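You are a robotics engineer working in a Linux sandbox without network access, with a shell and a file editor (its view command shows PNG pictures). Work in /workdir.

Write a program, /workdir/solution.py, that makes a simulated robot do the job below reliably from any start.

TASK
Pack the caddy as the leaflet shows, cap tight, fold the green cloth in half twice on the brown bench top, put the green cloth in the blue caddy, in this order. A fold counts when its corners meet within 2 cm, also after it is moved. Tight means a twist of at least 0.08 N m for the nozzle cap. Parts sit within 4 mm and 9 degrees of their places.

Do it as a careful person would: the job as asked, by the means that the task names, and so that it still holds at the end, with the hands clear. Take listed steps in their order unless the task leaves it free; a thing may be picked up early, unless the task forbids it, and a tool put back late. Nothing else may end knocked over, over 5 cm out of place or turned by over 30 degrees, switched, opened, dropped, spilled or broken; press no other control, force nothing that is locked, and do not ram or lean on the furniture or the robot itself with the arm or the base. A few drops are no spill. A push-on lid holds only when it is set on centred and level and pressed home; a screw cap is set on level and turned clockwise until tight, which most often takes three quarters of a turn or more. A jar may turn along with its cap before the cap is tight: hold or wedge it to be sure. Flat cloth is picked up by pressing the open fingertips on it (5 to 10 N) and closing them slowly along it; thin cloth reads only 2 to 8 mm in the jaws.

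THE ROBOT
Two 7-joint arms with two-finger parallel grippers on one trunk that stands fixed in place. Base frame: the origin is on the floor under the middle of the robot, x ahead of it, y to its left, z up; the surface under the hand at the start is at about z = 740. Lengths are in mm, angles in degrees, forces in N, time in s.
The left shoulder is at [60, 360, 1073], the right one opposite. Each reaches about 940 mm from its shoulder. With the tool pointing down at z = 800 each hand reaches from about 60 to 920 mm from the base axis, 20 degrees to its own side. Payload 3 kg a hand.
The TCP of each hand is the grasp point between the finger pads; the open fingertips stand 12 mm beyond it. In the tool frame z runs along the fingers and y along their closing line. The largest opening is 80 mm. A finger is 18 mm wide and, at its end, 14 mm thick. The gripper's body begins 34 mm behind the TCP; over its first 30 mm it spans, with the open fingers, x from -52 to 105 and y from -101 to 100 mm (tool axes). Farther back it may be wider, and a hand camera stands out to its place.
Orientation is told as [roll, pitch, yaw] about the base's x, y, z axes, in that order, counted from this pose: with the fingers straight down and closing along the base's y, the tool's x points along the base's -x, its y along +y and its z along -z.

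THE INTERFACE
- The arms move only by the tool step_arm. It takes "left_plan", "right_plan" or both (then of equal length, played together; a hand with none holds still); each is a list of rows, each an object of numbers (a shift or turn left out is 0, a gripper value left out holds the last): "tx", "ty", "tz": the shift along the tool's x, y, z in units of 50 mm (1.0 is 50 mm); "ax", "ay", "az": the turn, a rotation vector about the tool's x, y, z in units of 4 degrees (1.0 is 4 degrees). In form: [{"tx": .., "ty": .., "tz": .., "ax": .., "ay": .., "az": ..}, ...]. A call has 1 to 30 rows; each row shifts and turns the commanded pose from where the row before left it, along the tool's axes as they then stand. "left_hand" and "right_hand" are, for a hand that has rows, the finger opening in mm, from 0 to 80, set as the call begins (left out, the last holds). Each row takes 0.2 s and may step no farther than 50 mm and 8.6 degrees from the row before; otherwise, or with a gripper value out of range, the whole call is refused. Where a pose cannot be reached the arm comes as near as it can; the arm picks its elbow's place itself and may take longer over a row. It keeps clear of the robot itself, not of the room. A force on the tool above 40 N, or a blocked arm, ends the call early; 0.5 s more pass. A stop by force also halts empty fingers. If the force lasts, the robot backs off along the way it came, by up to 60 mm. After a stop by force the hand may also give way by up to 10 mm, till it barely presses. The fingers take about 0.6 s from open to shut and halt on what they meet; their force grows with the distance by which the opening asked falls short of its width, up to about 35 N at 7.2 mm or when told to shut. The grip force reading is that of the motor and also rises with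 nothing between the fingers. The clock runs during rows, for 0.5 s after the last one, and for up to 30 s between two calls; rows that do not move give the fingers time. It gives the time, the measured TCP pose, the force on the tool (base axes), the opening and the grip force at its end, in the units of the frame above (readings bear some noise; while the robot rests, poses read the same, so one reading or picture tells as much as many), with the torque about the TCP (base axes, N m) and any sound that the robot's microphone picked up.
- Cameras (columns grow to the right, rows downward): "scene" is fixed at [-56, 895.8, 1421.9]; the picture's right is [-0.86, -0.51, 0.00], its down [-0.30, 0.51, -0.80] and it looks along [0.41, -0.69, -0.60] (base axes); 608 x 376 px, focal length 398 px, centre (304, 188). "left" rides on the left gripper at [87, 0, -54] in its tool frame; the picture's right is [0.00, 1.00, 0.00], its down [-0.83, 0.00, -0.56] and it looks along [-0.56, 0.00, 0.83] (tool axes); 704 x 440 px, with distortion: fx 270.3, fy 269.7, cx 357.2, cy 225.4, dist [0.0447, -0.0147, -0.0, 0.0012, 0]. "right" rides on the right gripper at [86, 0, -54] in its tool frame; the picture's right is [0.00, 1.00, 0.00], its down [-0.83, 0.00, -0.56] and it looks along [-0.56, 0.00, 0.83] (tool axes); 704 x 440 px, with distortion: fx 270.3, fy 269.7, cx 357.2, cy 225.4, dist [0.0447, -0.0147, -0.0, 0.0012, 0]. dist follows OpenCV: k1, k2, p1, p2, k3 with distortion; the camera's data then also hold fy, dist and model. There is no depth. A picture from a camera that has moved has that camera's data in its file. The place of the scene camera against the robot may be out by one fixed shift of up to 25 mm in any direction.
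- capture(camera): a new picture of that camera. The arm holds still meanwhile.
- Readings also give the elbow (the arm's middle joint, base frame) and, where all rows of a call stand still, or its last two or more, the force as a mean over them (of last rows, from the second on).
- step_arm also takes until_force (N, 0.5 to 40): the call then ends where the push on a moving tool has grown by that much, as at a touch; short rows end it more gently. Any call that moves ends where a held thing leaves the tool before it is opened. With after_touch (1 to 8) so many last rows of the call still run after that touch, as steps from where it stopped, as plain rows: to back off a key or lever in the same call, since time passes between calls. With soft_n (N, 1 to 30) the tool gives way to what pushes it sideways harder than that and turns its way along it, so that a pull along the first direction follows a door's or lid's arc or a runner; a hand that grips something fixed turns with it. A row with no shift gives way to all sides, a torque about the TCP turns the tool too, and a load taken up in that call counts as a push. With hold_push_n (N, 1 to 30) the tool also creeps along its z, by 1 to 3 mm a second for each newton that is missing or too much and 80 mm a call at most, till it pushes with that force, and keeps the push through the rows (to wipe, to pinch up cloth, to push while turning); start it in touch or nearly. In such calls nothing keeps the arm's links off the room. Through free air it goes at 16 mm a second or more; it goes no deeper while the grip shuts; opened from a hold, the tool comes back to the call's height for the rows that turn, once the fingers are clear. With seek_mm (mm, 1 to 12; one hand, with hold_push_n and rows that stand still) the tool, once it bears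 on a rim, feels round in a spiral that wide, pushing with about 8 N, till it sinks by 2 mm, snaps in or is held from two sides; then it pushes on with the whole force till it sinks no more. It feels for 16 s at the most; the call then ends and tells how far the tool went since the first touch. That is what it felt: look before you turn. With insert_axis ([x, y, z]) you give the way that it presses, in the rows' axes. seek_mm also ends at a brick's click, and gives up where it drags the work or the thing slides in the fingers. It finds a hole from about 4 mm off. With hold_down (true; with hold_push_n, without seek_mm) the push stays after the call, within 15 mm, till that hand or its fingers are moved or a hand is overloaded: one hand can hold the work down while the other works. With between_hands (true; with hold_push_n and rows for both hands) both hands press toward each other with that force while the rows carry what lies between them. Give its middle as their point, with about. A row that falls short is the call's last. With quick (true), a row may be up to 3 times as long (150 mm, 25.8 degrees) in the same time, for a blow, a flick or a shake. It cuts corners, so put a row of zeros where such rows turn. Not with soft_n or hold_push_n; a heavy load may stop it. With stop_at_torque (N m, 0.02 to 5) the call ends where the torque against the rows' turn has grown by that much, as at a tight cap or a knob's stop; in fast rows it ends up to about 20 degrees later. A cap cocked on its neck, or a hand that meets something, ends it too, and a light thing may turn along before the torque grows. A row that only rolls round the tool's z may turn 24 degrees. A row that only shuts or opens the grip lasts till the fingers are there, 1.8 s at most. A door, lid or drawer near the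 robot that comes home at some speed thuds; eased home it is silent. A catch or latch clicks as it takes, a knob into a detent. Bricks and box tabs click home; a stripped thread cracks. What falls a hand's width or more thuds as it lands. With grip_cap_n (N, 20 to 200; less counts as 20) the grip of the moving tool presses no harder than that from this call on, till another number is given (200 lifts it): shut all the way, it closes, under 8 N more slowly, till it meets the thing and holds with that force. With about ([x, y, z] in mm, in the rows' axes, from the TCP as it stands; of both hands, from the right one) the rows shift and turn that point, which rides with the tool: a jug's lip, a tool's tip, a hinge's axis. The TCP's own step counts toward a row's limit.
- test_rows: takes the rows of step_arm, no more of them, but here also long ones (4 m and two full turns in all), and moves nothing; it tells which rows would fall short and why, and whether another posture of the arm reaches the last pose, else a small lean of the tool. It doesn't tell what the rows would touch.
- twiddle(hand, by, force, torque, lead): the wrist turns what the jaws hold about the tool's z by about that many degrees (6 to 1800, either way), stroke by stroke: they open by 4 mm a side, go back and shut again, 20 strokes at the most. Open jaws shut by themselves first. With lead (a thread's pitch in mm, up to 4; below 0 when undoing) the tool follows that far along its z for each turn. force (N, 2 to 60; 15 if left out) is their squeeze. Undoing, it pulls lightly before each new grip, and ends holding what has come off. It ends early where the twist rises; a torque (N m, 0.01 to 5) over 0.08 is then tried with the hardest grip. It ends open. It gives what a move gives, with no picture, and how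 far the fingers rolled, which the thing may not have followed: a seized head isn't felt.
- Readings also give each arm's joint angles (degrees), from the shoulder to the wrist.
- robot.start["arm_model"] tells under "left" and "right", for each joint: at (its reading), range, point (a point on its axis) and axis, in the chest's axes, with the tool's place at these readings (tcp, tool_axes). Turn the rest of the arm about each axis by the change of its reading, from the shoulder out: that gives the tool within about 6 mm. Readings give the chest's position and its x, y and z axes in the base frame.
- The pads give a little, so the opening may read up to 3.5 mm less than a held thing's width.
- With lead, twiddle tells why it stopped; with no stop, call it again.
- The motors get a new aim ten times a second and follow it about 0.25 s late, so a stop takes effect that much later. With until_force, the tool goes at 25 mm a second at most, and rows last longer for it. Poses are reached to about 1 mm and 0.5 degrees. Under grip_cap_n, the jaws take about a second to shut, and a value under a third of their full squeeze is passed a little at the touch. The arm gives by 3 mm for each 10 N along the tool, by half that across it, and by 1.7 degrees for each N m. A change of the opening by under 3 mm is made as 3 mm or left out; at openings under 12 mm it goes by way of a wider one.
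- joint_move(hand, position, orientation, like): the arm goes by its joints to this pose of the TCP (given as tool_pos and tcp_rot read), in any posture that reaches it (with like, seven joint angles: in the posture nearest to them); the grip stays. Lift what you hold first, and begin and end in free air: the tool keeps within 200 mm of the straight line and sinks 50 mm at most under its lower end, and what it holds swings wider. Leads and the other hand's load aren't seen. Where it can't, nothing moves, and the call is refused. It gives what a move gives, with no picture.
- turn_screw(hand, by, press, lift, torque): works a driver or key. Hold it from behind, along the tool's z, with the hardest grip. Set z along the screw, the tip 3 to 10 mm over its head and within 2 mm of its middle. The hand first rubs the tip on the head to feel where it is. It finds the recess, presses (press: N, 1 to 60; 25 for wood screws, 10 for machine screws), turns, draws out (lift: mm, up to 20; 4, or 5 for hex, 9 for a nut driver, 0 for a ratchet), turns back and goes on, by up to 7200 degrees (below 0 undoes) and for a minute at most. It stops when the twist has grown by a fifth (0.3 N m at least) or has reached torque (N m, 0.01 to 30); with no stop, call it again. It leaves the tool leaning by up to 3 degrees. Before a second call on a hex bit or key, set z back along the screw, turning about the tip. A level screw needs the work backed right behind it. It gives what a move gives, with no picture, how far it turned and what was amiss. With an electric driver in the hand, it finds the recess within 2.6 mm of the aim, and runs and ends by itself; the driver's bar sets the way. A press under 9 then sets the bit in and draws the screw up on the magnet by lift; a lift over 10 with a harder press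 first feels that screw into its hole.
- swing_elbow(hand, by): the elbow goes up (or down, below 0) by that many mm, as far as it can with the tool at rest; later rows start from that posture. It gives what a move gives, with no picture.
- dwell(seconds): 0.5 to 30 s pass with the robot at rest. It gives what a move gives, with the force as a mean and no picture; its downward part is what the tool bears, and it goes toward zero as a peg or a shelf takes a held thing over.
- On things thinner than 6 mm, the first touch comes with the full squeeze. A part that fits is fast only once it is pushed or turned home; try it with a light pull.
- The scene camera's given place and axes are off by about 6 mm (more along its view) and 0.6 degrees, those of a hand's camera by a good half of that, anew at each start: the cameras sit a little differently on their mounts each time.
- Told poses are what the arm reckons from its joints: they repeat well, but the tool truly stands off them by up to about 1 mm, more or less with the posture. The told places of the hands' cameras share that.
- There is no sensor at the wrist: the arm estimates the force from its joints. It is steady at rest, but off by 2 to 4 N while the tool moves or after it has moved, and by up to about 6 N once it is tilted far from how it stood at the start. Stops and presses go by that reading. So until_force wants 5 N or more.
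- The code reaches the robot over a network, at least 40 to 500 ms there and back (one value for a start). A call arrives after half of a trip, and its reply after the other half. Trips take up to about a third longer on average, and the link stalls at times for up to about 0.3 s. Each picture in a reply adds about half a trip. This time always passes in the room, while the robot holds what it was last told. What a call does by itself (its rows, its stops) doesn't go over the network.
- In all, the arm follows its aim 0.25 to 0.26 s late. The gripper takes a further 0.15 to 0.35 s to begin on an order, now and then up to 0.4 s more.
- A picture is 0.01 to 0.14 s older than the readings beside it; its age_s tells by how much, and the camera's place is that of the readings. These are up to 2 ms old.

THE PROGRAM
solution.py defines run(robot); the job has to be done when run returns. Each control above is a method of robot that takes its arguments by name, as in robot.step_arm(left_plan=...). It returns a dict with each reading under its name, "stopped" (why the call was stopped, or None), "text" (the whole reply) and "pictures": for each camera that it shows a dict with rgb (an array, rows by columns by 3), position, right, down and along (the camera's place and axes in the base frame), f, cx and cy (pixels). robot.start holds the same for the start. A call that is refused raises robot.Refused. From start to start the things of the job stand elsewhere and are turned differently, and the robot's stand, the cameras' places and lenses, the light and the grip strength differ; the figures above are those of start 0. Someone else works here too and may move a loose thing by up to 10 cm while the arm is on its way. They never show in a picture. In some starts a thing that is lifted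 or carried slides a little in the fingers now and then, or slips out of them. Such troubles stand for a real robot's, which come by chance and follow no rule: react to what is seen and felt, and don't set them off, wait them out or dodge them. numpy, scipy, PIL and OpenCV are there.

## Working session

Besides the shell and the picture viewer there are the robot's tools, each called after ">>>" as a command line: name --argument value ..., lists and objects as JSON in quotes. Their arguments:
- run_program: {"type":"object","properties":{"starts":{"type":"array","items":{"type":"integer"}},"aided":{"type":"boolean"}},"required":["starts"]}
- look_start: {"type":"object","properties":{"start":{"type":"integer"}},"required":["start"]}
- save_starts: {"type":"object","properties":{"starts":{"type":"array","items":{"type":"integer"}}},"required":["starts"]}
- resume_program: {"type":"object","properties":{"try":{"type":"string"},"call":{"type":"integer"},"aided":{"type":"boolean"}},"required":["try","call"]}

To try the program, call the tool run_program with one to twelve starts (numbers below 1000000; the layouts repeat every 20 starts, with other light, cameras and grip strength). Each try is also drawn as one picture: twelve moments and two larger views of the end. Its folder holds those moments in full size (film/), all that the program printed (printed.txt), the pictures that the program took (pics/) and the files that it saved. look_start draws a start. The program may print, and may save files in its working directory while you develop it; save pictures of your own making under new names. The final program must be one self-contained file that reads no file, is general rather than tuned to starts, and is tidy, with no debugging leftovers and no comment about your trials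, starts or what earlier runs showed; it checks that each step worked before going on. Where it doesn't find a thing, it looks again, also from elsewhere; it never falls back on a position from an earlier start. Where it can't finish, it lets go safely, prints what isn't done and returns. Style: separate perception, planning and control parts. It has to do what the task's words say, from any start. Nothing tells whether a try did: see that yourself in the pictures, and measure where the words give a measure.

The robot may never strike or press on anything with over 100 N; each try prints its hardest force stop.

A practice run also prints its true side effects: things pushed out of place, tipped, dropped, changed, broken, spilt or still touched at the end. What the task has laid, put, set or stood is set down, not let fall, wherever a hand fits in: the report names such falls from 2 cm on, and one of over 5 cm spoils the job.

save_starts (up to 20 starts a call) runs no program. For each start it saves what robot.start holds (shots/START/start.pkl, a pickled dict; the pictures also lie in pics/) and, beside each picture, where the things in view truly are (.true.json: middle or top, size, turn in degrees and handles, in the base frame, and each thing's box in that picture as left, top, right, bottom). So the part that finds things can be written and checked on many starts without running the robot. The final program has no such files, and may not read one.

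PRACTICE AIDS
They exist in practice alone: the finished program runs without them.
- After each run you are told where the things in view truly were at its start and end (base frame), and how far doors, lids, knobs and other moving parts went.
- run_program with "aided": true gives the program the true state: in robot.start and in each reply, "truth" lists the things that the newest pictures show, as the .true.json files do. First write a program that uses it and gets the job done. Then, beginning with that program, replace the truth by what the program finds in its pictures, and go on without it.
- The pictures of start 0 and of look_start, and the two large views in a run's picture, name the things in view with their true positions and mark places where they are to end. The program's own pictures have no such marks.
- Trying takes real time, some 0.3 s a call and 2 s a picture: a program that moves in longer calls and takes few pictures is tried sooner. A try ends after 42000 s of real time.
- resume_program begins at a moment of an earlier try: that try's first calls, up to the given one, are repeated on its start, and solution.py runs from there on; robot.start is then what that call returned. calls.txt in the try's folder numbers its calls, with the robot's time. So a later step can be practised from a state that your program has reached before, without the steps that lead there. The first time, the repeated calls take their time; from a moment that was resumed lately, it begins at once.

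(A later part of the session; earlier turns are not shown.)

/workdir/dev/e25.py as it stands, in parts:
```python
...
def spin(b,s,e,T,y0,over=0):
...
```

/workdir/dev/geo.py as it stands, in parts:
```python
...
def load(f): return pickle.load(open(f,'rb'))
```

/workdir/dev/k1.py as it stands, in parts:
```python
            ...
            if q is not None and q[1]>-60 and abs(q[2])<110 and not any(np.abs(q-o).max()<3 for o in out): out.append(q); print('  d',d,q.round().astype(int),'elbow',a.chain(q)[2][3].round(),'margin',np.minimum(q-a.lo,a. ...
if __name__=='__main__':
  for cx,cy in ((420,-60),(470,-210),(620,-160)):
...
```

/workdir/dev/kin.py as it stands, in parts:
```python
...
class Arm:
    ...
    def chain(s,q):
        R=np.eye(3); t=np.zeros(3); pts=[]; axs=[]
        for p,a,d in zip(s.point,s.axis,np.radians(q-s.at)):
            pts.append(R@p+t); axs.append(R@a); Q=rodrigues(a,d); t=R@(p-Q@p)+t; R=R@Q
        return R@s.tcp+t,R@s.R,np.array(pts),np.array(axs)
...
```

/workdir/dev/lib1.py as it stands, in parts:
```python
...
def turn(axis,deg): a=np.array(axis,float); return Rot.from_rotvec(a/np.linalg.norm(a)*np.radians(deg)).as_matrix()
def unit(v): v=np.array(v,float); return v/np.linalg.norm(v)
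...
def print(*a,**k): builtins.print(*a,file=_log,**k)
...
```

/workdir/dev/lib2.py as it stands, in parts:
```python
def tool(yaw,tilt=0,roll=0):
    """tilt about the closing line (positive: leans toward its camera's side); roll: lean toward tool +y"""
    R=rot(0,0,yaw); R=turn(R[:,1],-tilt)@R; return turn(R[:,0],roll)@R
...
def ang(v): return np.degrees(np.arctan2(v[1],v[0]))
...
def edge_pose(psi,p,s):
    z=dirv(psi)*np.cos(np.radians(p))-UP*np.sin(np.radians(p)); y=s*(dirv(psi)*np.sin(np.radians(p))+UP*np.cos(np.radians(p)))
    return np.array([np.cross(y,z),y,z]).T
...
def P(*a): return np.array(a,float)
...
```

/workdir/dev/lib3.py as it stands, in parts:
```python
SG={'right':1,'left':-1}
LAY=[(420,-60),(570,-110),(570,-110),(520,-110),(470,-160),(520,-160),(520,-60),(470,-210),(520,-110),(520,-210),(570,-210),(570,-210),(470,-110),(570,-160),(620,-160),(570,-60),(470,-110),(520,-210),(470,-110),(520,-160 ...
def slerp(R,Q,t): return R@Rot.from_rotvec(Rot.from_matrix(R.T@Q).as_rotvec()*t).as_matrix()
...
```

View /workdir/start0/pics/000_scene.png

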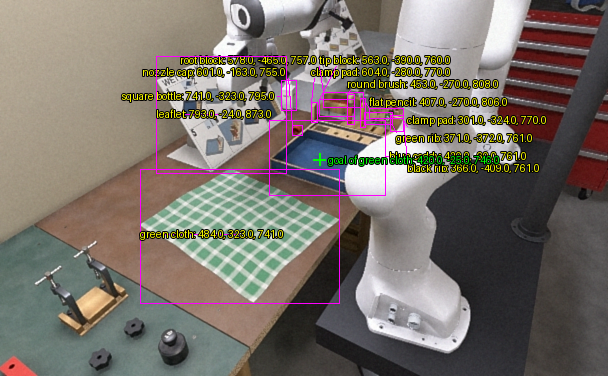

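```bash
cd /workdir; tail -42 runs/030_start67/log.txt | cut -c1-230; echo; tail -5 runs/030_start5/log.txt | cut -c1-260; tail -5 runs/030_start25/log.txt | cut -c1-260
```

```text
CLOTH d0 [[539, 358, 743], [364, 334, 871], [363, 330, 875], [534, 351, 741]] top 875.0 open 0.34 outline [[349, 357], [335, 159], [530, 160], [539, 358]]
far [536.5 354.5   0. ] [530. 160.   0.]
t 68.0 (573) l [495.8, 336.4, 765.9] [-0.1, 45.3, 88.1] e [-0.2 -4.4  0.9] F [-2.6, -10.7, 2.5] w 2.8 19.9 q [-18  28   8 136  61  48  23]
t 68.0 (573) r [489.9, 180.5, 766.2] [0.1, 45.0, -91.7] e [-0.8 -1.1  1.2] F [1.9, 8.6, 3.4] w 2.8 20.2 q [ 18  56  39 100  76   3  51]
CLOTH d1 [[552, 356, 743], [497, 346, 781], [496, 342, 785], [546, 350, 741]] top 785.0 open 0.27 outline [[381, 168], [532, 162], [552, 356], [385, 368]]
t 71.7 (602) l [496.6, 334.4, 767.3] [-0.3, 45.0, 88.0] e [ 0.8 -2.   1.4] F [-0.4, -1.4, -0.4] w 17.9 0.0 q [-17  28   8 136  61  47  23]
t 71.7 (602) r [490.5, 182.7, 767.3] [0.1, 45.0, -91.7] e [-0.2  1.1  2.3] F [1.1, -0.6, 2.9] w 17.6 0.0 q [ 19  56  39 100  76   4  51]
ST open [[553, 356, 743], [503, 346, 782], [501, 346, 780], [547, 350, 741]] spread 64.6 w [17.9, 17.6]
t 75.3 (615) l [495.6, 340.1, 874.4] [-0.1, 44.7, 88.0] e [-0.2  3.7 -1.5] F [-0.5, -1.5, -2.6] w 17.9 0.1 q [-17  10   6 141  54  56  35]
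t 75.3 (615) r [492.2, 176.9, 873.1] [-0.5, 44.1, -92.3] e [ 1.5 -4.7 -1.9] F [1.6, -1.4, -0.6] w 17.9 0.0 q [ 23  37  31 109  69  12  71]
CLOTH d3 [[553, 356, 743], [529, 354, 745], [524, 353, 747], [547, 350, 741]] top 762.0 open 0.28 outline [[376, 168], [532, 160], [553, 356], [383, 368]]
FOLD2 29.4 [[6.0, 6.0], [-18.0, 4.0], [-23.0, 3.0], [0.0, 0.0]]
like [ 25 -13 -50 140 -14  50 -15]
t 78.3 (620) l [479.6, 559.9, 999.7] [-0.1, -0.1, -0.3] e [-0.4 -0.1 -0.3] F [-0.8, -0.1, -2.6] w 17.9 0.1 q [ 23 -13 -48 140 -12  50 -16]
like [ 43  53  20  78 -20  52  73]
t 81.4 (627) r [451.2, 260.9, 820.2] [0.0, 0.2, -5.3] e [ 0.  -0.2  0.2] F [1.9, -1.7, 2.1] w 17.9 0.0 q [ 44  53  19  78 -19  52  73]
t 83.0 (631) r [451.2, 261.4, 764.1] [0.1, -0.3, -5.3] e [0.  0.3 0.1] F [1.5, -1.7, 0.9] w 75.9 0.0 q [ 45  59  17  76 -20  48  73]
t 85.3 (643) r [451.4, 261.5, 756.6] [0.1, -0.3, -5.3] e [ 0.2  0.4 17.6] F [2.0, -0.9, 1.8] w 75.6 0.1 q [ 45  60  17  75 -20  48  73]
   STOP stopped in row 7 (right hand): the force on the tool changed by as much as was asked; the commanded pose now lies on the row's line, as far along as t
t 90.9 (682) r [368.3, 267.5, 756.1] [0.0, 0.0, 89.9] e [ 1.3  0.5 -0.5] F [5.0, -2.0, 4.9] w 75.6 0.0 q [ 38  58  31  86 -37  47  -6]
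t 92.2 (690) r [367.2, 266.7, 862.9] [0.0, 0.0, 89.9] e [-1.1 -0.8 -3.2] F [1.5, -0.6, -0.2] w 75.9 0.0 q [ 35  47  36  90 -32  54  -8]
CLOTH e [[268, 360, 729], [269, 336, 739], [271, 330, 741], [275, 354, 729]] top 762.0 open 0.28 outline [[268, 360], [269, 191], [468, 200], [462, 356]]
EDGE [-26. 191.   0.] [-25.1   0.    0. ] spread 32.4
like [ 50  18   5 140 146  51 -79]
t 97.8 (701) r [329.8, 120.9, 869.8] [70.0, 0.0, -8.0] e [-0.2 -0.1 -0.2] F [1.3, -1.8, -0.1] w 75.9 0.1 q [ 48  18   6 140 146  50 -79]
like [ 13  32 -59 139  62 104 -84]
t 100.5 (706) l [380.1, 480.3, 879.7] [-70.0, 0.1, 8.2] e [ 0.1  0.3 -0.3] F [-2.3, -1.0, -0.6] w 17.9 0.1 q [ 10  29 -56 139  61 102 -83]
t 102.8 (710) l [278.2, 384.6, 749.4] [-70.1, -0.2, 7.9] e [-0.8 -0.4  0.4] F [-3.5, -0.9, -0.1] w 72.0 0.0 q [   6   46  -39  151   74   94 -106]
t 102.8 (710) r [278.8, 151.0, 748.9] [70.0, -0.1, -8.0] e [-0.2  0.  -0.1] F [2.8, -1.7, -1.2] w 71.7 0.2 q [ 55  38   6 133 157  61 -90]
t 104.4 (714) l [278.4, 323.3, 748.7] [-70.0, -0.1, 8.0] e [-0.6  0.3 -0.3] F [-2.5, 0.8, -0.7] w 72.0 0.0 q [  12   42  -34  157   83   90 -106]
t 104.4 (714) r [278.4, 213.1, 748.7] [70.0, 0.0, -7.9] e [-0.6  0.1 -0.3] F [2.7, -1.4, 0.6] w 71.7 0.1 q [ 57  43   7 122 160  54 -89]
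CLOTH f0 [[268, 360, 729], [269, 336, 739], [271, 330, 741], [275, 354, 729]] top 762.0 open 0.28 outline [[268, 360], [269, 191], [468, 200], [462, 356]]
t 107.7 (737) l [278.3, 322.8, 749.5] [-70.3, -0.3, 8.0] e [-0.7 -0.2  0.5] F [-2.1, -2.9, 1.4] w 5.0 19.8 q [  12   42  -34  157   83   91 -106]
t 107.7 (737) r [278.6, 213.4, 749.5] [70.1, -0.1, -7.9] e [-0.4  0.4  0.5] F [3.3, -0.6, 0.8] w 5.0 20.2 q [ 57  43   7 122 160  54 -90]
CLAMP [5.0, 5.0]
CLOTH f1 [[265, 355, 754], [269, 333, 755], [271, 328, 753], [271, 350, 753]] top 763.0 open 0.28 outline [[265, 355], [269, 190], [467, 200], [462, 356]]
spread 27.7
t 113.6 (807) l [386.8, 322.5, 993.2] [0.2, 45.5, 90.0] e [-2.2 -4.5 -0.8] F [-0.7, -15.1, -1.4] w 4.5 20.0 q [ 12 -28 -27 161  38  60  56]
t 113.6 (807) r [387.2, 213.4, 994.1] [0.0, 45.8, -90.1] e [-1.8  4.4  0.1] F [0.7, 13.1, -1.9] w 4.5 20.3 q [  6  51  72  93 134 -29  -6]
t 115.7 (844) l [451.9, 166.6, 995.1] [0.0, 45.2, 90.0] e [-113.1  270.6   -1.9] F [-1.9, -7.3, -0.2] w 4.5 20.0 q [ 31 -14 -17 151  60  47  60]
t 115.7 (844) r [449.5, 58.7, 997.9] [0.4, 40.7, -90.0] e [-115.5  280.7    0.9] F [0.7, 4.7, 1.5] w 4.5 19.6 q [-17  43  71 102 164 -32 -41]
   TXT ['right hand out of reach, approached as far as the arm can: row 7 (row 7: joint 5, 6 at its end (1 is at the shoulder); short by 9.0 mm and 1.0 degrees)']

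like [ 13  32 -59 139  62 104 -84]
t 54.1 (455) l [380.2, 479.5, 879.7] [-69.9, 0.1, 8.2] e [ 0.2 -0.5 -0.3] F [-2.1, -2.9, 2.7] w 76.3 0.0 q [ 10  29 -56 139  61 102 -83]
t 56.3 (459) l [327.8, 321.9, 762.4] [-70.3, 0.3, 7.4] e [-1.2  0.9 15.4] F [-3.1, -2.7, 3.4] w 72.4 0.0 q [ 18  40 -38 153  85  93 -98]
t 56.3 (459) r [330.2, 42.9, 760.9] [70.3, 0.0, -8.0] e [ 1.2 -0.1 13.9] F [-2.0, -1.8, 1.1] w 72.4 0.1 q [ 37  33   6 144 140  66 -91]
   STOP stopped in row 7 (left hand): the force on the tool passed its limit at 40 N (the readings are from after the stop); the commanded pose is now the mea
like [ 13  32 -59 139  62 104 -84]
t 50.0 (440) l [380.3, 480.1, 880.0] [-70.1, 0.2, 7.9] e [0.3 0.1 0. ] F [1.8, -1.5, -0.6] w 75.7 0.0 q [ 10  29 -55 139  60 102 -83]
t 52.2 (446) l [328.1, 317.2, 753.4] [-69.9, 0.1, 7.5] e [-0.9 -0.8  6.4] F [1.6, -1.6, -1.0] w 71.6 0.0 q [ 18  41 -37 153  87  93 -99]
t 52.2 (446) r [328.3, 40.3, 753.8] [70.2, -0.4, -7.9] e [-0.7  0.3  6.8] F [0.2, 1.3, 0.3] w 71.8 0.0 q [ 36  35   7 144 140  66 -92]
   STOP stopped in row 7 (right hand): the force on the tool passed its limit at 40 N (the readings are from after the stop); the commanded pose is now the me
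```

```bash
cd /workdir; cat > /tmp/a.py <<'E'
exec(open('dev/lib1.py').read().split("_log=")[0]); exec(open('dev/kin.py').read())
s=pickle.load(open('shots/5/start.pkl','rb'))
print(s['arm_model']['right'])
for h,q in [('left',[18,40,-38,153,85,93,-98]),('right',[36,35,7,144,140,66,-92]),('right',[57,43,7,122,160,54,-89]),('left',[12,42,-34,157,83,90,-106])]:
    a=Arm(s,h); c,R,pts,ax=a.chain(np.array(q,float)); print(h,c); 
    for i in range(3,7): print('  ',i+1,pts[i],np.round(ax[i],2).tolist())
E
python3 /tmp/a.py
```

```text
{'at': [3.12, -23.95, 4.35, 155.83, 2.4, 48.08, 5.56], 'range': [[-164.0, 164.0], [-99.0, 99.0], [-164.0, 164.0], [6.0, 174.0], [-164.0, 164.0], [-33.0, 179.0], [-209.0, 119.0]], 'point': [[60.0, -360.0, 0.0], [60.0, -360.0, 0.0], [-68.1, -367.0, 288.8], [6.7, -356.6, 322.2], [345.6, -320.5, 127.0], [345.6, -320.5, 127.0], [433.1, -312.0, 20.0]], 'axis': [[0.0, 0.0, 1.0], [-0.0544, 0.9985, 0.0], [-0.4053, -0.0221, 0.9139], [-0.1235, 0.9919, -0.0308], [0.7406, 0.0715, -0.6681], [-0.0957, 0.9954, 0.0004], [-0.0001, 0.0004, -1.0]], 'slides': [False, False, False, False, False, False, False], 'tcp': [433.1, -312.0, -80.0], 'tool_axes': [[-1.0, 0.0012, 0.0001], [0.0012, 1.0, 0.0004], [-0.0001, 0.0004, -1.0]]}
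left [329.7 323.8 762.4]
   4 [ 316.1  330.3 1273.1] [-0.21, 0.9, 0.4]
   5 [319.3 489.7 914.2] [0.2, -0.36, 0.91]
   6 [319.3 489.7 914.2] [-0.97, -0.19, 0.14]
   7 [316.5 417.1 796.1] [-0.13, 0.93, 0.34]
right [322.   36.7 748.6]
   4 [ 255.1 -205.7 1284.6] [-0.66, 0.74, 0.07]
   5 [ 304.8 -125.5  903.4] [-0.03, 0.07, -1.0]
   6 [ 304.8 -125.5  903.4] [0.99, -0.14, -0.04]
   7 [310.  -56.1 783.7] [0.12, 0.93, -0.35]
right [286.5 211.7 746.6]
   4 [ 201.6 -123.4 1248. ] [-0.88, 0.47, 0.08]
   5 [260.2  49.6 900.3] [0.05, 0.27, -0.96]
   6 [260.2  49.6 900.3] [0.99, -0.15, 0.01]
   7 [272.1 118.9 781. ] [0.14, 0.93, -0.34]
left [275.  322.9 747.2]
   4 [ 326.   350.7 1261.9] [-0.23, 0.9, 0.37]
   5 [278.2 490.  897.8] [0.32, -0.29, 0.9]
   6 [278.2 490.  897.8] [-0.94, -0.22, 0.26]
   7 [262.9 416.  781.7] [-0.12, 0.93, 0.34]
```

```bash
cd /workdir; cat > /tmp/a.py <<'E'
exec(open('dev/lib1.py').read().split("_log=")[0]); exec(open('dev/kin.py').read()); exec(open('dev/lib2.py').read()); exec(open('dev/lib3.py').read())
s=pickle.load(open('shots/7/start.pkl','rb'))
def follow(a,q,ways,k=0,w=1.,scale=1000):
    q=np.array(q,float); p0,R0_,_,_=a.chain(q); rest=np.array([0,0,0,128,0,52,0.]); mid=(a.lo+a.hi)/2
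    for p,R in ways:
        for t in np.linspace(0,1,21)[1:]:
            pt=p0+(p-p0)*t; Rt=slerp(R0_,R,t)
            for it in range(3):
                c,Q,pts,axs=a.chain(q); e=np.r_[(pt-c)/scale,Rot.from_matrix(Rt@Q.T).as_rotvec()*w]
                J=np.vstack([np.cross(axs,c-pts).T/scale,axs.T*w]); Ji=J.T@np.linalg.inv(J@J.T+1e-5*np.eye(6))
                q=np.clip(q+np.degrees(Ji@e)+(np.eye(7)-Ji@J)@(mid-q)*k,a.lo,a.hi)
        p0,R0_=p,R; print('   ',q.round().astype(int))
    return q
for h,q0,obs in [('right',[57,43,7,122,160,54,-90],[6,51,72,93,134,-29,-6]),('left',[12,42,-34,157,83,91,-106],[12,-28,-27,161,38,60,56])]:
    a=Arm(s,h); p0,R,_,_=a.chain(np.array(q0,float)); R1=tool(-90*SG[h],-45)
    for k in (0,0.003,0.01):
        print(h,k,'obs',obs); follow(a,q0,[(p0+[dx,0,dz],slerp(R,R1,kk)) for dx,dz,kk in [(0,82,0),(30,110,.5),(70,160,1),(110,245,1)]],k)
E
python3 /tmp/a.py
```

```text
right 0 obs [6, 51, 72, 93, 134, -29, -6]
    [ 56  30   8 127 160  47 -87]
    [ 46  29  19 118 157  21 -44]
    [ 13  46  58 101 139 -15  -6]
    [  7  51  70  90 140 -30 -12]
right 0.003 obs [6, 51, 72, 93, 134, -29, -6]
    [ 54  31  11 127 159  47 -88]
    [ 44  30  21 118 158  20 -46]
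    [ 13  47  59 101 135 -15  -2]
    [  6  53  73  91 132 -31  -6]
right 0.01 obs [6, 51, 72, 93, 134, -29, -6]
    [ 50  31  15 127 159  46 -90]
    [ 43  30  22 118 158  20 -47]
    [ 11  48  64 106 117 -16  16]
    [  4  58  79  93 122 -33   1]
left 0 obs [12, -28, -27, 161, 38, 60, 56]
    [ 20  19 -48 167  72  84 -94]
    [ 26 -11 -50 174  65  53 -30]
    [ 15 -22 -31 170  45  50  42]
    [ 12 -29 -26 162  37  60  56]
left 0.003 obs [12, -28, -27, 161, 38, 60, 56]
    [ 11  16 -41 167  70  81 -93]
    [ 12  -9 -35 174  67  56 -31]
    [  4 -19 -18 169  49  54  38]
    [ -1 -27 -13 161  43  64  52]
left 0.01 obs [12, -28, -27, 161, 38, 60, 56]
    [ -2  13 -29 167  68  77 -91]
    [ -4  -8 -19 173  69  58 -32]
    [ -8 -18  -6 169  53  57  36]
    [-11 -26  -3 160  47  67  49]
```

```bash
cd /workdir
cat > dev/kin.py <<'E'
def rodrigues(a,t):
    K=np.array([[0,-a[2],a[1]],[a[2],0,-a[0]],[-a[1],a[0],0]])
    return np.eye(3)+np.sin(t)*K+(1-np.cos(t))*K@K
def rotvec(M):
    v=np.array([M[2,1]-M[1,2],M[0,2]-M[2,0],M[1,0]-M[0,1]])/2; s=np.linalg.norm(v); c=(np.trace(M)-1)/2
    return v*np.arctan2(s,c)/s if s>1e-6 else (v if c>0 else Rot.from_matrix(M).as_rotvec())
class Arm:
    def __init__(s,start,h):
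        m=start['arm_model'][h]; C=np.array(start['chest axes']).T; o=np.array(start['chest position'])
        s.at=np.array(m['at']); s.lo,s.hi=np.array(m['range']).T
        s.point=np.array(m['point'])@C.T+o; s.axis=np.array([unit(a) for a in m['axis']])@C.T
        s.tcp=C@m['tcp']+o; s.R=C@np.array(m['tool_axes']).T
        s.K=np.array([np.cross(np.eye(3),a) for a in s.axis]); s.K2=s.K@s.K
    def chain(s,q):
        R=np.eye(3); t=np.zeros(3); pts=np.empty((7,3)); axs=np.empty((7,3)); d=np.radians(q-s.at)[:,None,None]
        for i,Q in enumerate(np.eye(3)+np.sin(d)*s.K+(1-np.cos(d))*s.K2):
            p=s.point[i]; pts[i]=R@p+t; axs[i]=R@s.axis[i]; R=R@Q; t=pts[i]-R@p
        return R@s.tcp+t,R@s.R,pts,axs
    def step(s,q,p,R,free=slice(None),damp=1e-4):
        c,Q,pts,axs=s.chain(q); e=np.concatenate([(p-c)/500,rotvec(R@Q.T)])
        J=np.vstack([np.cross(axs,c-pts).T/500,axs.T])[:,free]; d=np.zeros(7)
        d[free]=np.degrees(J.T@np.linalg.solve(J@J.T+damp*np.eye(6),e)); return d,np.abs(e).max(),pts
    def ik(s,p,R,q,free=(0,1,2,3,4,5,6),n=40):
        q=np.array(q,float); free=list(free)
        for _ in range(n):
            d,e,_=s.step(q,p,R,free,5e-4)
            if e<1e-3: return q
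            q=np.clip(q+d*min(1,30/np.abs(d).max()),s.lo,s.hi)
    def follow(s,q,way):
        """joint path along the way; cost"""
        p0,R0,_,_=s.chain(q); cost=0; qs=[]; margin=25; speed=0
        for p,R in way:
            v=rotvec(R0.T@R); a=np.linalg.norm(v); n=int(max(1,np.linalg.norm(p-p0)/25,np.degrees(a)/6))
            for t in np.arange(1,n+1)/n:
                pt=p0+(p-p0)*t; Rt=R0@rodrigues(v/max(a,1e-9),a*t); q0=q
                for it in range(4):
                    d,e,pts=s.step(q,pt,Rt)
                    if e<2e-3: break
                    q=q+d
                else: 
                    if e>8e-3: return None
                margin=min(margin,np.minimum(q-s.lo,s.hi-q).min()); speed=max(speed,np.abs(q-q0).max())
                if margin<0: return None
                cost=max(cost,max(0,1250-pts[3,2])/15+max(0,q[3]*-1+50)/2)
            p0,R0=p,R; qs.append(q)
        return cost+max(0,12-margin)*2-margin*.2+max(0,speed-12)*.7,qs,margin,speed
    def postures(s,p,R):
        az=ang(p-210*R[:,2]-s.point[0]); out=[]
        for q3 in (0,-20,20,-40,40,-60,60,-80):
            for q5 in (0,110,-110):
                q=np.array([az-q3*.7,25,q3,125,q5,50,0.]); Q=s.chain(q)[1]; x=Q.T@R[:,0]
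                q[6]=(np.degrees(np.arctan2(x[1],x[0]))+225)%360-225
                q=s.ik(p,R,np.clip(q,s.lo,s.hi),free=(0,1,3,4,5,6))
                if q is not None and all(np.abs(q-o).max()>5 for o in out): out.append(q)
        return out
    def best_posture(s,way):
        res=[(r[0]+abs(q[2])*.03,q,r) for q in s.postures(*way[0]) for r in [s.follow(q,way)] if r]
        return sorted(res,key=lambda r:r[0])
E
cat > /tmp/a.py <<'E'
exec(open('dev/lib1.py').read().split("_log=")[0]); exec(open('dev/kin.py').read()); exec(open('dev/lib2.py').read()); exec(open('dev/lib3.py').read())
s=pickle.load(open('shots/7/start.pkl','rb')); arm={h:Arm(s,h) for h in H}
def ways(cx,cy,h,kind,yl,psi=78,p=20,pull=0,t2=32):
    edge=cx-175; y=yl-22 if h=='left' else yl-138; R=edge_pose(psi*SG[h],p,SG[h]); x=edge-20; z=747; p0=P(x,y,z); R1=tool(-90*SG[h],-45)
    w=[(P(x,y-SG[h]*70,842),R),(P(x,y-SG[h]*62,z),R),(p0,R)]
    if kind=='fold':
        w+=[(p0+[dx,0,dz],slerp(R,R1,k)) for dx,dz,k in [(0,82,0),(25-pull,95,.5),(55-pull,115,1),(150-pull,140,1),(280-pull,60,1),(350-pull,18,1),(405-pull,18,1),(350-pull,130,1)]]
    else:
        R2=tool(-90*SG[h],-t2 if h=='right' else -45); y2=cy+47-SG[h]*58
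        w+=[(p0+[dx,0,dz],slerp(R,R1,k)) for dx,dz,k in [(0,82,0),(30,110,.5),(70,160,1),(110,245,1)]]+[(P(cx+x,y2,z),R2) for x,z in [(95,997),(108,951),(25,860),(-55,778),(-95,778),(-40,900)]]
    return w
if __name__=='__main__':
  for cx,cy in sorted(set(LAY)):
    edge=cx-175; yl=max(cy+400,455 if edge<270 else 350 if edge<320 else 260); pull=max(0,min(100,(cx-470)))
    for kind in ('fold','carry'):
        for h in H:
            t=time.time(); r=arm[h].best_posture(ways(cx,cy,h,kind,yl,pull=pull))
            print(cx,cy,yl,kind,h,len(r),*([round(r[0][0],1),r[0][1].round().astype(int),r[0][2][1][-2].round().astype(int),'m',round(r[0][2][2]),'v',round(r[0][2][3])] if r else []),'%.1fs'%(time.time()-t))
E
python3 /tmp/a.py
```

```text
420 -60 455 fold left 6 14.0 [  -2   36  -60  149   50  100 -102] [ 24  60 -51 103  84  90  24] m 7 v 8 0.2s
420 -60 455 fold right 0 0.1s
420 -60 455 carry left 6 14.2 [-112   21   40  153   21   74  -73] [-59 -53 114 156 134  76  42] m 6 v 8 0.2s
420 -60 455 carry right 0 0.1s
470 -210 350 fold left 6 23.7 [-49  11   0 163  52  74 -85] [-24  48  19 102  42  49  48] m 1 v 9 0.1s
470 -210 350 fold right 0 0.1s
470 -210 350 carry left 4 23.3 [-70  11  20 164  49  71 -83] [-82 -42 136 129 126  50  45] m 1 v 12 0.2s
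470 -210 350 carry right 0 0.1s
470 -160 350 fold left 6 23.7 [-49  11   0 163  52  74 -85] [-24  48  19 102  42  49  48] m 1 v 9 0.1s
470 -160 350 fold right 0 0.1s
470 -160 350 carry left 4 24.4 [-27  12 -20 163  54  77 -87] [  9  37  40 128 122  14   7] m 0 v 12 0.1s
470 -160 350 carry right 0 0.1s
470 -110 350 fold left 6 23.7 [-49  11   0 163  52  74 -85] [-24  48  19 102  42  49  48] m 1 v 9 0.1s
470 -110 350 fold right 0 0.1s
470 -110 350 carry left 3 23.9 [-92  14  40 164  45  67 -80] [-70 -49 119 143 128  68  43] m 1 v 10 0.2s
470 -110 350 carry right 0 0.1s
520 -210 260 fold left 0 0.1s
520 -210 260 fold right 3 19.2 [ 49  17   0 150 148  59 -83] [25 62 12 74 58 33 72] m 5 v 13 0.1s
520 -210 260 carry left 7 14.0 [ -5  10 -20 166  76  74 -86] [ 20  40  31 118 108  14  25] m 5 v 11 0.2s
520 -210 260 carry right 3 6.1 [ 49  17   0 150 148  59 -83] [  5  18  11 150  82  28  26] m 9 v 14 0.1s
520 -160 260 fold left 0 0.1s
520 -160 260 fold right 3 19.2 [ 49  17   0 150 148  59 -83] [25 62 12 74 58 33 72] m 5 v 13 0.1s
520 -160 260 carry left 6 14.0 [ -5  10 -20 166  76  74 -86] [ 19  35  26 125 108  20  24] m 5 v 10 0.2s
520 -160 260 carry right 3 6.1 [ 49  17   0 150 148  59 -83] [  8  19  16 147  87  24  28] m 9 v 14 0.1s
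520 -110 290 fold left 0 0.1s
520 -110 290 fold right 2 25.9 [ 74  20 -20 147 152  60 -77] [39 65 -5 67 72 41 72] m 3 v 12 0.1s
520 -110 290 carry left 7 13.1 [-11  11 -20 163  70  76 -85] [ 14  31  26 131 107  24  21] m 5 v 10 0.2s
520 -110 290 carry right 2 11.8 [ 52  19   0 146 151  57 -82] [  4  23  26 143  89  18  31] m 7 v 16 0.1s
520 -60 340 fold left 3 24.9 [-40  13   0 159  59  74 -82] [-20  47  16 102  45  50  46] m 0 v 9 0.1s
520 -60 340 fold right 1 35.1 [ 78  24 -20 140 156  56 -75] [37 73  2 55 60 38 83] m 0 v 13 0.1s
520 -60 340 carry left 7 8.6 [-40  13   0 159  59  74 -82] [-18  41  52 135  99  10  13] m 7 v 13 0.2s
520 -60 340 carry right 2 25.7 [ 78  24 -20 140 156  56 -75] [ 34  23   3 139  96  24  35] m 0 v 14 0.1s
570 -210 260 fold left 0 0.1s
570 -210 260 fold right 3 12.8 [ 65  21 -20 145 143  62 -75] [38 62 -6 73 75 42 68] m 8 v 12 0.1s
570 -210 260 carry left 7 -1.9 [ -1  14 -20 159  80  76 -82] [ 24  41  24 113  96  19  37] m 13 v 10 0.2s
570 -210 260 carry right 3 -1.7 [ 44  20   0 145 141  57 -80] [  6  21   8 142  75  29  33] m 15 v 14 0.1s
570 -160 260 fold left 0 0.1s
570 -160 260 fold right 3 12.8 [ 65  21 -20 145 143  62 -75] [38 62 -6 73 75 42 68] m 8 v 12 0.1s
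570 -160 260 carry left 7 -2.0 [-22  13   0 159  77  72 -81] [ -3  48  48 120  85   5  32] m 13 v 11 0.2s
570 -160 260 carry right 3 -1.7 [ 44  20   0 145 141  57 -80] [  9  23  12 140  78  26  35] m 15 v 14 0.1s
570 -110 290 fold left 0 0.1s
570 -110 290 fold right 3 17.0 [ 68  23 -20 142 146  60 -73] [38 65 -3 67 71 40 73] m 7 v 12 0.1s
570 -110 290 carry left 7 -2.6 [-27  14   0 157  72  73 -81] [ -7  43  45 125  87  11  29] m 13 v 10 0.2s
570 -110 290 carry right 3 -0.6 [ 47  22   0 141 144  55 -79] [ 10  25  18 137  79  21  39] m 13 v 15 0.1s
570 -60 340 fold left 4 24.9 [-35  16   0 153  64  75 -79] [-17  47  13 102  48  51  45] m 0 v 9 0.1s
570 -60 340 fold right 2 23.7 [ 73  27 -20 134 150  56 -71] [37 73  3 55 59 38 83] m 6 v 13 0.1s
570 -60 340 carry left 7 -3.0 [-35  16   0 153  64  75 -79] [-11  39  43 131  86  16  27] m 15 v 9 0.2s
570 -60 340 carry right 3 7.6 [ 52  26   0 133 148  52 -78] [  8  29  26 134  78  16  44] m 10 v 19 0.1s
620 -160 260 fold left 7 14.3 [-19  17   0 151  79  72 -78] [-5 52  8 90 53 52 51] m 6 v 9 0.1s
620 -160 260 fold right 4 7.8 [ 60  24 -20 139 137  61 -71] [36 72 -9 56 70 48 76] m 17 v 11 0.1s
620 -160 260 carry left 7 -3.2 [-19  17   0 151  79  72 -78] [  5  46  37 114  76  14  44] m 20 v 10 0.2s
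620 -160 260 carry right 5 -3.2 [ 39  23   0 138 135  56 -76] [ 13  27   6 133  71  29  41] m 21 v 13 0.2s
```

```bash
cd /workdir; python3 - <<'E'
s=open('dev/kin.py').read()
a=s.index("    def follow"); b=s.index("    def postures")
s=s[:a]+'''    def follow(s,q,way):
        """joint path along the way; cost"""
        p0,R0,_,_=s.chain(q); cost=0; qs=[]; margin=25; speed=0; stuck=0
        for p,R in way:
            v=rotvec(R0.T@R); a=np.linalg.norm(v); n=int(max(1,np.linalg.norm(p-p0)/25,np.degrees(a)/6))
            for t in np.arange(1,n+1)/n:
                pt=p0+(p-p0)*t; Rt=R0@rodrigues(v/max(a,1e-9),a*t); q0=q; free=np.ones(7,bool)
                for it in range(7):
                    d,e,pts=s.step(q,pt,Rt,free)
                    if e<2e-3: break
                    free&=(q+d>s.lo)&(q+d<s.hi); q=np.clip(q+d,s.lo,s.hi)
                else: return None
                margin=min(margin,np.minimum(q-s.lo,s.hi-q).min()); speed=max(speed,np.abs(q-q0).max()); stuck+=not free.all()
                cost=max(cost,max(0,1250-pts[3,2])/15+max(0,q[3]*-1+50)/2)
            p0,R0=p,R; qs.append(q)
        return cost+stuck*2+max(0,12-margin)*2-margin*.2+max(0,speed-12)*.7,qs,margin,speed
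'''+s[b:]
open('dev/kin.py','w').write(s)
E
cat > /tmp/a.py <<'E'
exec(open('dev/lib1.py').read().split("_log=")[0]); exec(open('dev/kin.py').read()); exec(open('dev/lib2.py').read()); exec(open('dev/lib3.py').read())
s=pickle.load(open('shots/7/start.pkl','rb')); arm={h:Arm(s,h) for h in H}
def ways(cx,cy,h,kind,yl,psi=79,p=20,pull=0,t2=32):
    edge=cx-175; y=yl-22 if h=='left' else yl-138; R=edge_pose(psi*SG[h],p,SG[h]); x=edge-20; z=747; p0=P(x,y,z); R1=tool(-90*SG[h],-45)
    w=[(P(x,y-SG[h]*70,842),R),(P(x,y-SG[h]*62,z),R),(p0,R)]
    if kind=='fold':
        w+=[(p0+[dx-pull,0,dz],slerp(R,R1,k)) for dx,dz,k in [(0,82,0),(30,88,.4),(75,95,1),(170,120,1),(290,55,1),(360,18,1)]]
        R3=turn([0,1,0],-10)@R1; w+=[(p0+[410-pull,0,18],R3),(p0+[360-pull,0,130],R3)]
    else:
        R2=tool(-90*SG[h],-t2 if h=='right' else -45); y2=cy+47-SG[h]*58
        w+=[(p0+[dx,0,dz],slerp(R,R1,k)) for dx,dz,k in [(0,82,0),(35,95,.4),(85,140,1),(130,245,1)]]+[(P(cx+x,y2,z),R2) for x,z in [(95,997),(108,951),(25,860),(-55,778),(-95,778),(-40,900)]]
    return w
def sc(h,*a,**k):
    r=arm[h].best_posture(ways(*a[:2],h,*a[2:],**k)); return '%2d'%r[0][0] if r else ' X'
for cx,cy in [(420,-60),(470,-110),(520,-60),(570,-60),(620,-160)]:
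    print(cx,cy)
    for yl in ((400,440,480,520) if cx==420 else (240,280,320,360,400,440)):
        print('  ',yl,'fold',*['%s/%s'%tuple(sc(h,cx,cy,'fold',yl,pull=pull) for h in H) for pull in (0,30,60)],' carry','%s/%s'%tuple(sc(h,cx,cy,'carry',yl) for h in H))
E
python3 /tmp/a.py
```

```text
420 -60
   400 fold 22/ X 41/ X  X/ X  carry 23/ X
   440 fold 12/ X 18/ X 23/ X  carry 13/ X
   480 fold  1/ X  5/ X 10/ X  carry  2/ X
   520 fold -2/ X -2/ X  1/ X  carry -3/ X
470 -110
   240 fold 36/18  X/27  X/ X  carry 32/13
   280 fold 30/26  X/ X  X/ X  carry  X/21
   320 fold 22/ X  X/ X  X/ X  carry 21/34
   360 fold 16/ X 32/ X  X/ X  carry 16/ X
   400 fold  9/ X 17/ X 25/ X  carry  9/ X
   440 fold  1/ X  7/ X 13/ X  carry  0/ X
520 -60
   240 fold 12/ 6 20/13  X/21  carry  9/-1
   280 fold 11/16 19/21  X/29  carry  8/ 6
   320 fold  8/30 16/30 28/ X  carry  5/14
   360 fold  3/ X 11/42 19/ X  carry  0/25
   400 fold  0/ X  4/ X 12/ X  carry -2/32
   440 fold  0/ X  0/ X  3/ X  carry -3/ X
570 -60
   240 fold  2/17  7/ 7 15/ 7  carry -2/-2
   280 fold  2/ X  5/13 14/16  carry -2/-1
   320 fold  2/ X  2/ X 10/27  carry -3/ 0
   360 fold  2/ X  1/ X  6/ X  carry -3/ 7
   400 fold  2/ X  1/ X  0/ X  carry -4/16
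   440 fold  1/ X  0/ X  0/ X  carry -4/22
620 -160
   240 fold  4/ X  3/ X  2/10  carry -3/-4
   280 fold  4/ X  3/ X  2/ X  carry -3/-2
   320 fold  4/ X  3/ X  1/ X  carry -3/ 0
   360 fold  4/ X  2/ X  1/ X  carry -4/ 1
   400 fold  5/ X  2/ X  1/ X  carry -4/ 4
   440 fold  9/ X  3/ X  1/ X  carry -4/ 7
```

```bash
cd /workdir; cat > /tmp/a.py <<'E'
exec(open('dev/lib1.py').read().split("_log=")[0]); exec(open('dev/kin.py').read()); exec(open('dev/lib2.py').read()); exec(open('dev/lib3.py').read())
s=pickle.load(open('shots/7/start.pkl','rb')); a=Arm(s,'right')
def allp(p,R):
    az=ang(p-210*R[:,2]-a.point[0]); out=[]
    for q3 in (-40,-20,0,20,40,60,80,100):
        for q5,q6 in ((0,-20),(60,-20),(-60,-20),(130,50),(-130,50)):
          for q7 in (-90,60):
            q=a.ik(p,R,np.array([az-q3*.7,35,q3,125,q5,q6,q7]),free=(0,1,3,4,5,6),n=60)
            if q is not None and all(np.abs(q-o).max()>5 for o in out): out.append(q)
    return out
for edge in (245,295):
  for y in (190,250,320):
    for psi,p in ((80,20),(80,30),(88,20)):
        qs=allp(P(edge-20,y,747),edge_pose(psi,p,1))
        print(edge,y,psi,p,*['%s z%d;'%(str(q[[2,4,5,6]].round().astype(int)).replace('  ',' '),a.chain(q)[2][3,2]) for q in qs])
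E
python3 /tmp/a.py
```

```text
245 190 80 20 [ 40 163  52 -120] z1210;
245 190 80 30
245 190 88 20 [-20 163 65 -74] z1255; [ 0 159 60 -86] z1263; [ 20 155 55 -98] z1252; [ 40 152  46 -116] z1209; [ 60 158  26 -165] z1020;
245 250 80 20
245 250 80 30
245 250 88 20 [ 0 161 54 -84] z1243; [ 20 157 49 -97] z1232; [ 40 155  41 -116] z1188; [ 60 159  27 -155] z1049;
245 320 80 20
245 320 80 30
245 320 88 20 [ 0 162 45 -82] z1210; [ 20 159 41 -96] z1198; [ 40 157  34 -116] z1156; [ 60 161  24 -150] z1051;
295 190 80 20 [ 0 163 59 -86] z1258; [ 20 160 54 -99] z1248; [ 40 157  47 -117] z1204; [ 60 160  30 -164] z1025;
295 190 80 30 [-20 163 47 -70] z1260; [ 0 163 43 -84] z1267; [ 20 163 39 -99] z1258;
295 190 88 20 [-20 157 65 -72] z1248; [ 0 152 59 -84] z1256; [ 20 148 52 -95] z1245; [ 40 145  42 -111] z1203; [ 60 152  22 -153] z1051;
295 250 80 20 [ 20 163 48 -99] z1226; [ 40 161  42 -118] z1182; [ 60 162  31 -156] z1048;
295 250 80 30 [-20 164 40 -67] z1234;
295 250 88 20 [-20 159 58 -69] z1226; [ 0 154 53 -81] z1235; [ 20 151 46 -94] z1224; [ 40 148  37 -111] z1181; [ 60 153  22 -148] z1059;
295 320 80 20 [ 40 164  35 -120] z1149;
295 320 80 30 [-40 164 37 -42] z1158; [-20 163 32 -62] z1195;
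295 320 88 20 [-20 160 50 -65] z1192; [ 0 155 44 -78] z1202; [ 20 152 38 -92] z1189; [ 40 150  30 -111] z1148; [ 60 155  18 -144] z1054;
```

```bash
cd /workdir; cat > /tmp/a.py <<'E'
exec(open('dev/lib1.py').read().split("_log=")[0]); exec(open('dev/kin.py').read()); exec(open('dev/lib2.py').read()); exec(open('dev/lib3.py').read())
s=pickle.load(open('shots/7/start.pkl','rb')); arm={h:Arm(s,h) for h in H}
def ways(cx,cy,h,kind,yl,p=20,pull=0,t2=32):
    edge=cx-175; y=yl-22 if h=='left' else yl-138; R=edge_pose(88*SG[h],p,SG[h]); x=edge-30; z=747; p0=P(x,y,z); R1=tool(-90*SG[h],-45)
    w=[(P(x,y-SG[h]*70,842),R),(P(x,y-SG[h]*62,z),R),(p0,R)]
    if kind=='fold':
        w+=[(p0+[dx-pull,0,dz],slerp(R,R1,k)) for dx,dz,k in [(0,82,0),(35,88,.3),(95,95,1),(170,120,1),(290,55,1),(350,18,1)]]
        R3=turn([0,1,0],-10)@R1; w+=[(p0+[400-pull,0,18],R3),(p0+[350-pull,0,130],R3)]
    else:
        R2=tool(-90*SG[h],-t2 if h=='right' else -45); y2=cy+47-SG[h]*58
        w+=[(p0+[dx,0,dz],slerp(R,R1,k)) for dx,dz,k in [(0,82,0),(35,90,.3),(100,130,1),(160,245,1)]]+[(P(cx+x,y2,z),R2) for x,z in [(95,997),(108,951),(25,860),(-55,778),(-95,778),(-40,900)]]
    return w
def sc(h,*a,**k):
    r=arm[h].best_posture(ways(*a[:2],h,*a[2:],**k)); return '%2d'%r[0][0] if r else ' X'
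for cx,cy in [(420,-60),(470,-110),(520,-60),(570,-60),(620,-160)]:
    print(cx,cy)
    for yl in ((400,440,480,520) if cx==420 else (240,280,320,360,400,440)):
        print('  ',yl,'fold',*['%s/%s'%tuple(sc(h,cx,cy,'fold',yl,pull=pull) for h in H) for pull in (0,30,60)],' carry','%s/%s'%tuple(sc(h,cx,cy,'carry',yl) for h in H))
E
python3 /tmp/a.py
```

```text
420 -60
   400 fold 16/50 24/ X 41/ X  carry 17/40
   440 fold  6/ X 12/ X 17/ X  carry  7/ X
   480 fold -2/ X  2/ X  5/ X  carry -2/ X
   520 fold -3/ X -2/ X -2/ X  carry -2/ X
470 -110
   240 fold 20/ 1  X/ 1  X/11  carry 20/-2
   280 fold 18/ 3  X/ 8  X/18  carry 19/-1
   320 fold 14/ 7 23/14  X/23  carry 16/ 0
   360 fold  9/17 18/20 35/28  carry 10/ 7
   400 fold  2/31 10/25 18/33  carry  3/17
   440 fold -1/ X  1/39  7/51  carry -2/21
520 -60
   240 fold  6/ 2 14/ 1 23/ 1  carry  4/-4
   280 fold  4/ 5 12/ 4 21/ 3  carry  2/-3
   320 fold  0/ 8  8/ 7 17/ 8  carry  0/-2
   360 fold  0/25  3/10 12/15  carry -2/ 0
   400 fold  0/ X -1/ X  5/21  carry -3/ 3
   440 fold -1/ X -1/ X -2/ X  carry -4/ 7
570 -60
   240 fold  1/ 6  1/ 3  9/ 2  carry -3/-5
   280 fold  0/19  0/ 6  7/ 4  carry -3/-4
   320 fold  0/ X  0/15  3/ 7  carry -3/-3
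   360 fold  0/ X  0/ X  0/16  carry -4/-1
   400 fold  0/ X  0/ X -1/ X  carry -4/ 0
   440 fold  0/ X  0/ X -1/ X  carry -5/ 2
620 -160
   240 fold  2/ X  1/17  0/ 5  carry -4/-5
   280 fold  2/ X  1/ X  0/11  carry -4/-4
   320 fold  2/ X  1/ X  0/ X  carry -4/-3
   360 fold  2/ X  0/ X  0/ X  carry -4/-1
   400 fold  3/ X  1/ X  0/ X  carry -4/ 0
   440 fold  4/ X  1/ X  0/ X  carry -4/ 1
```

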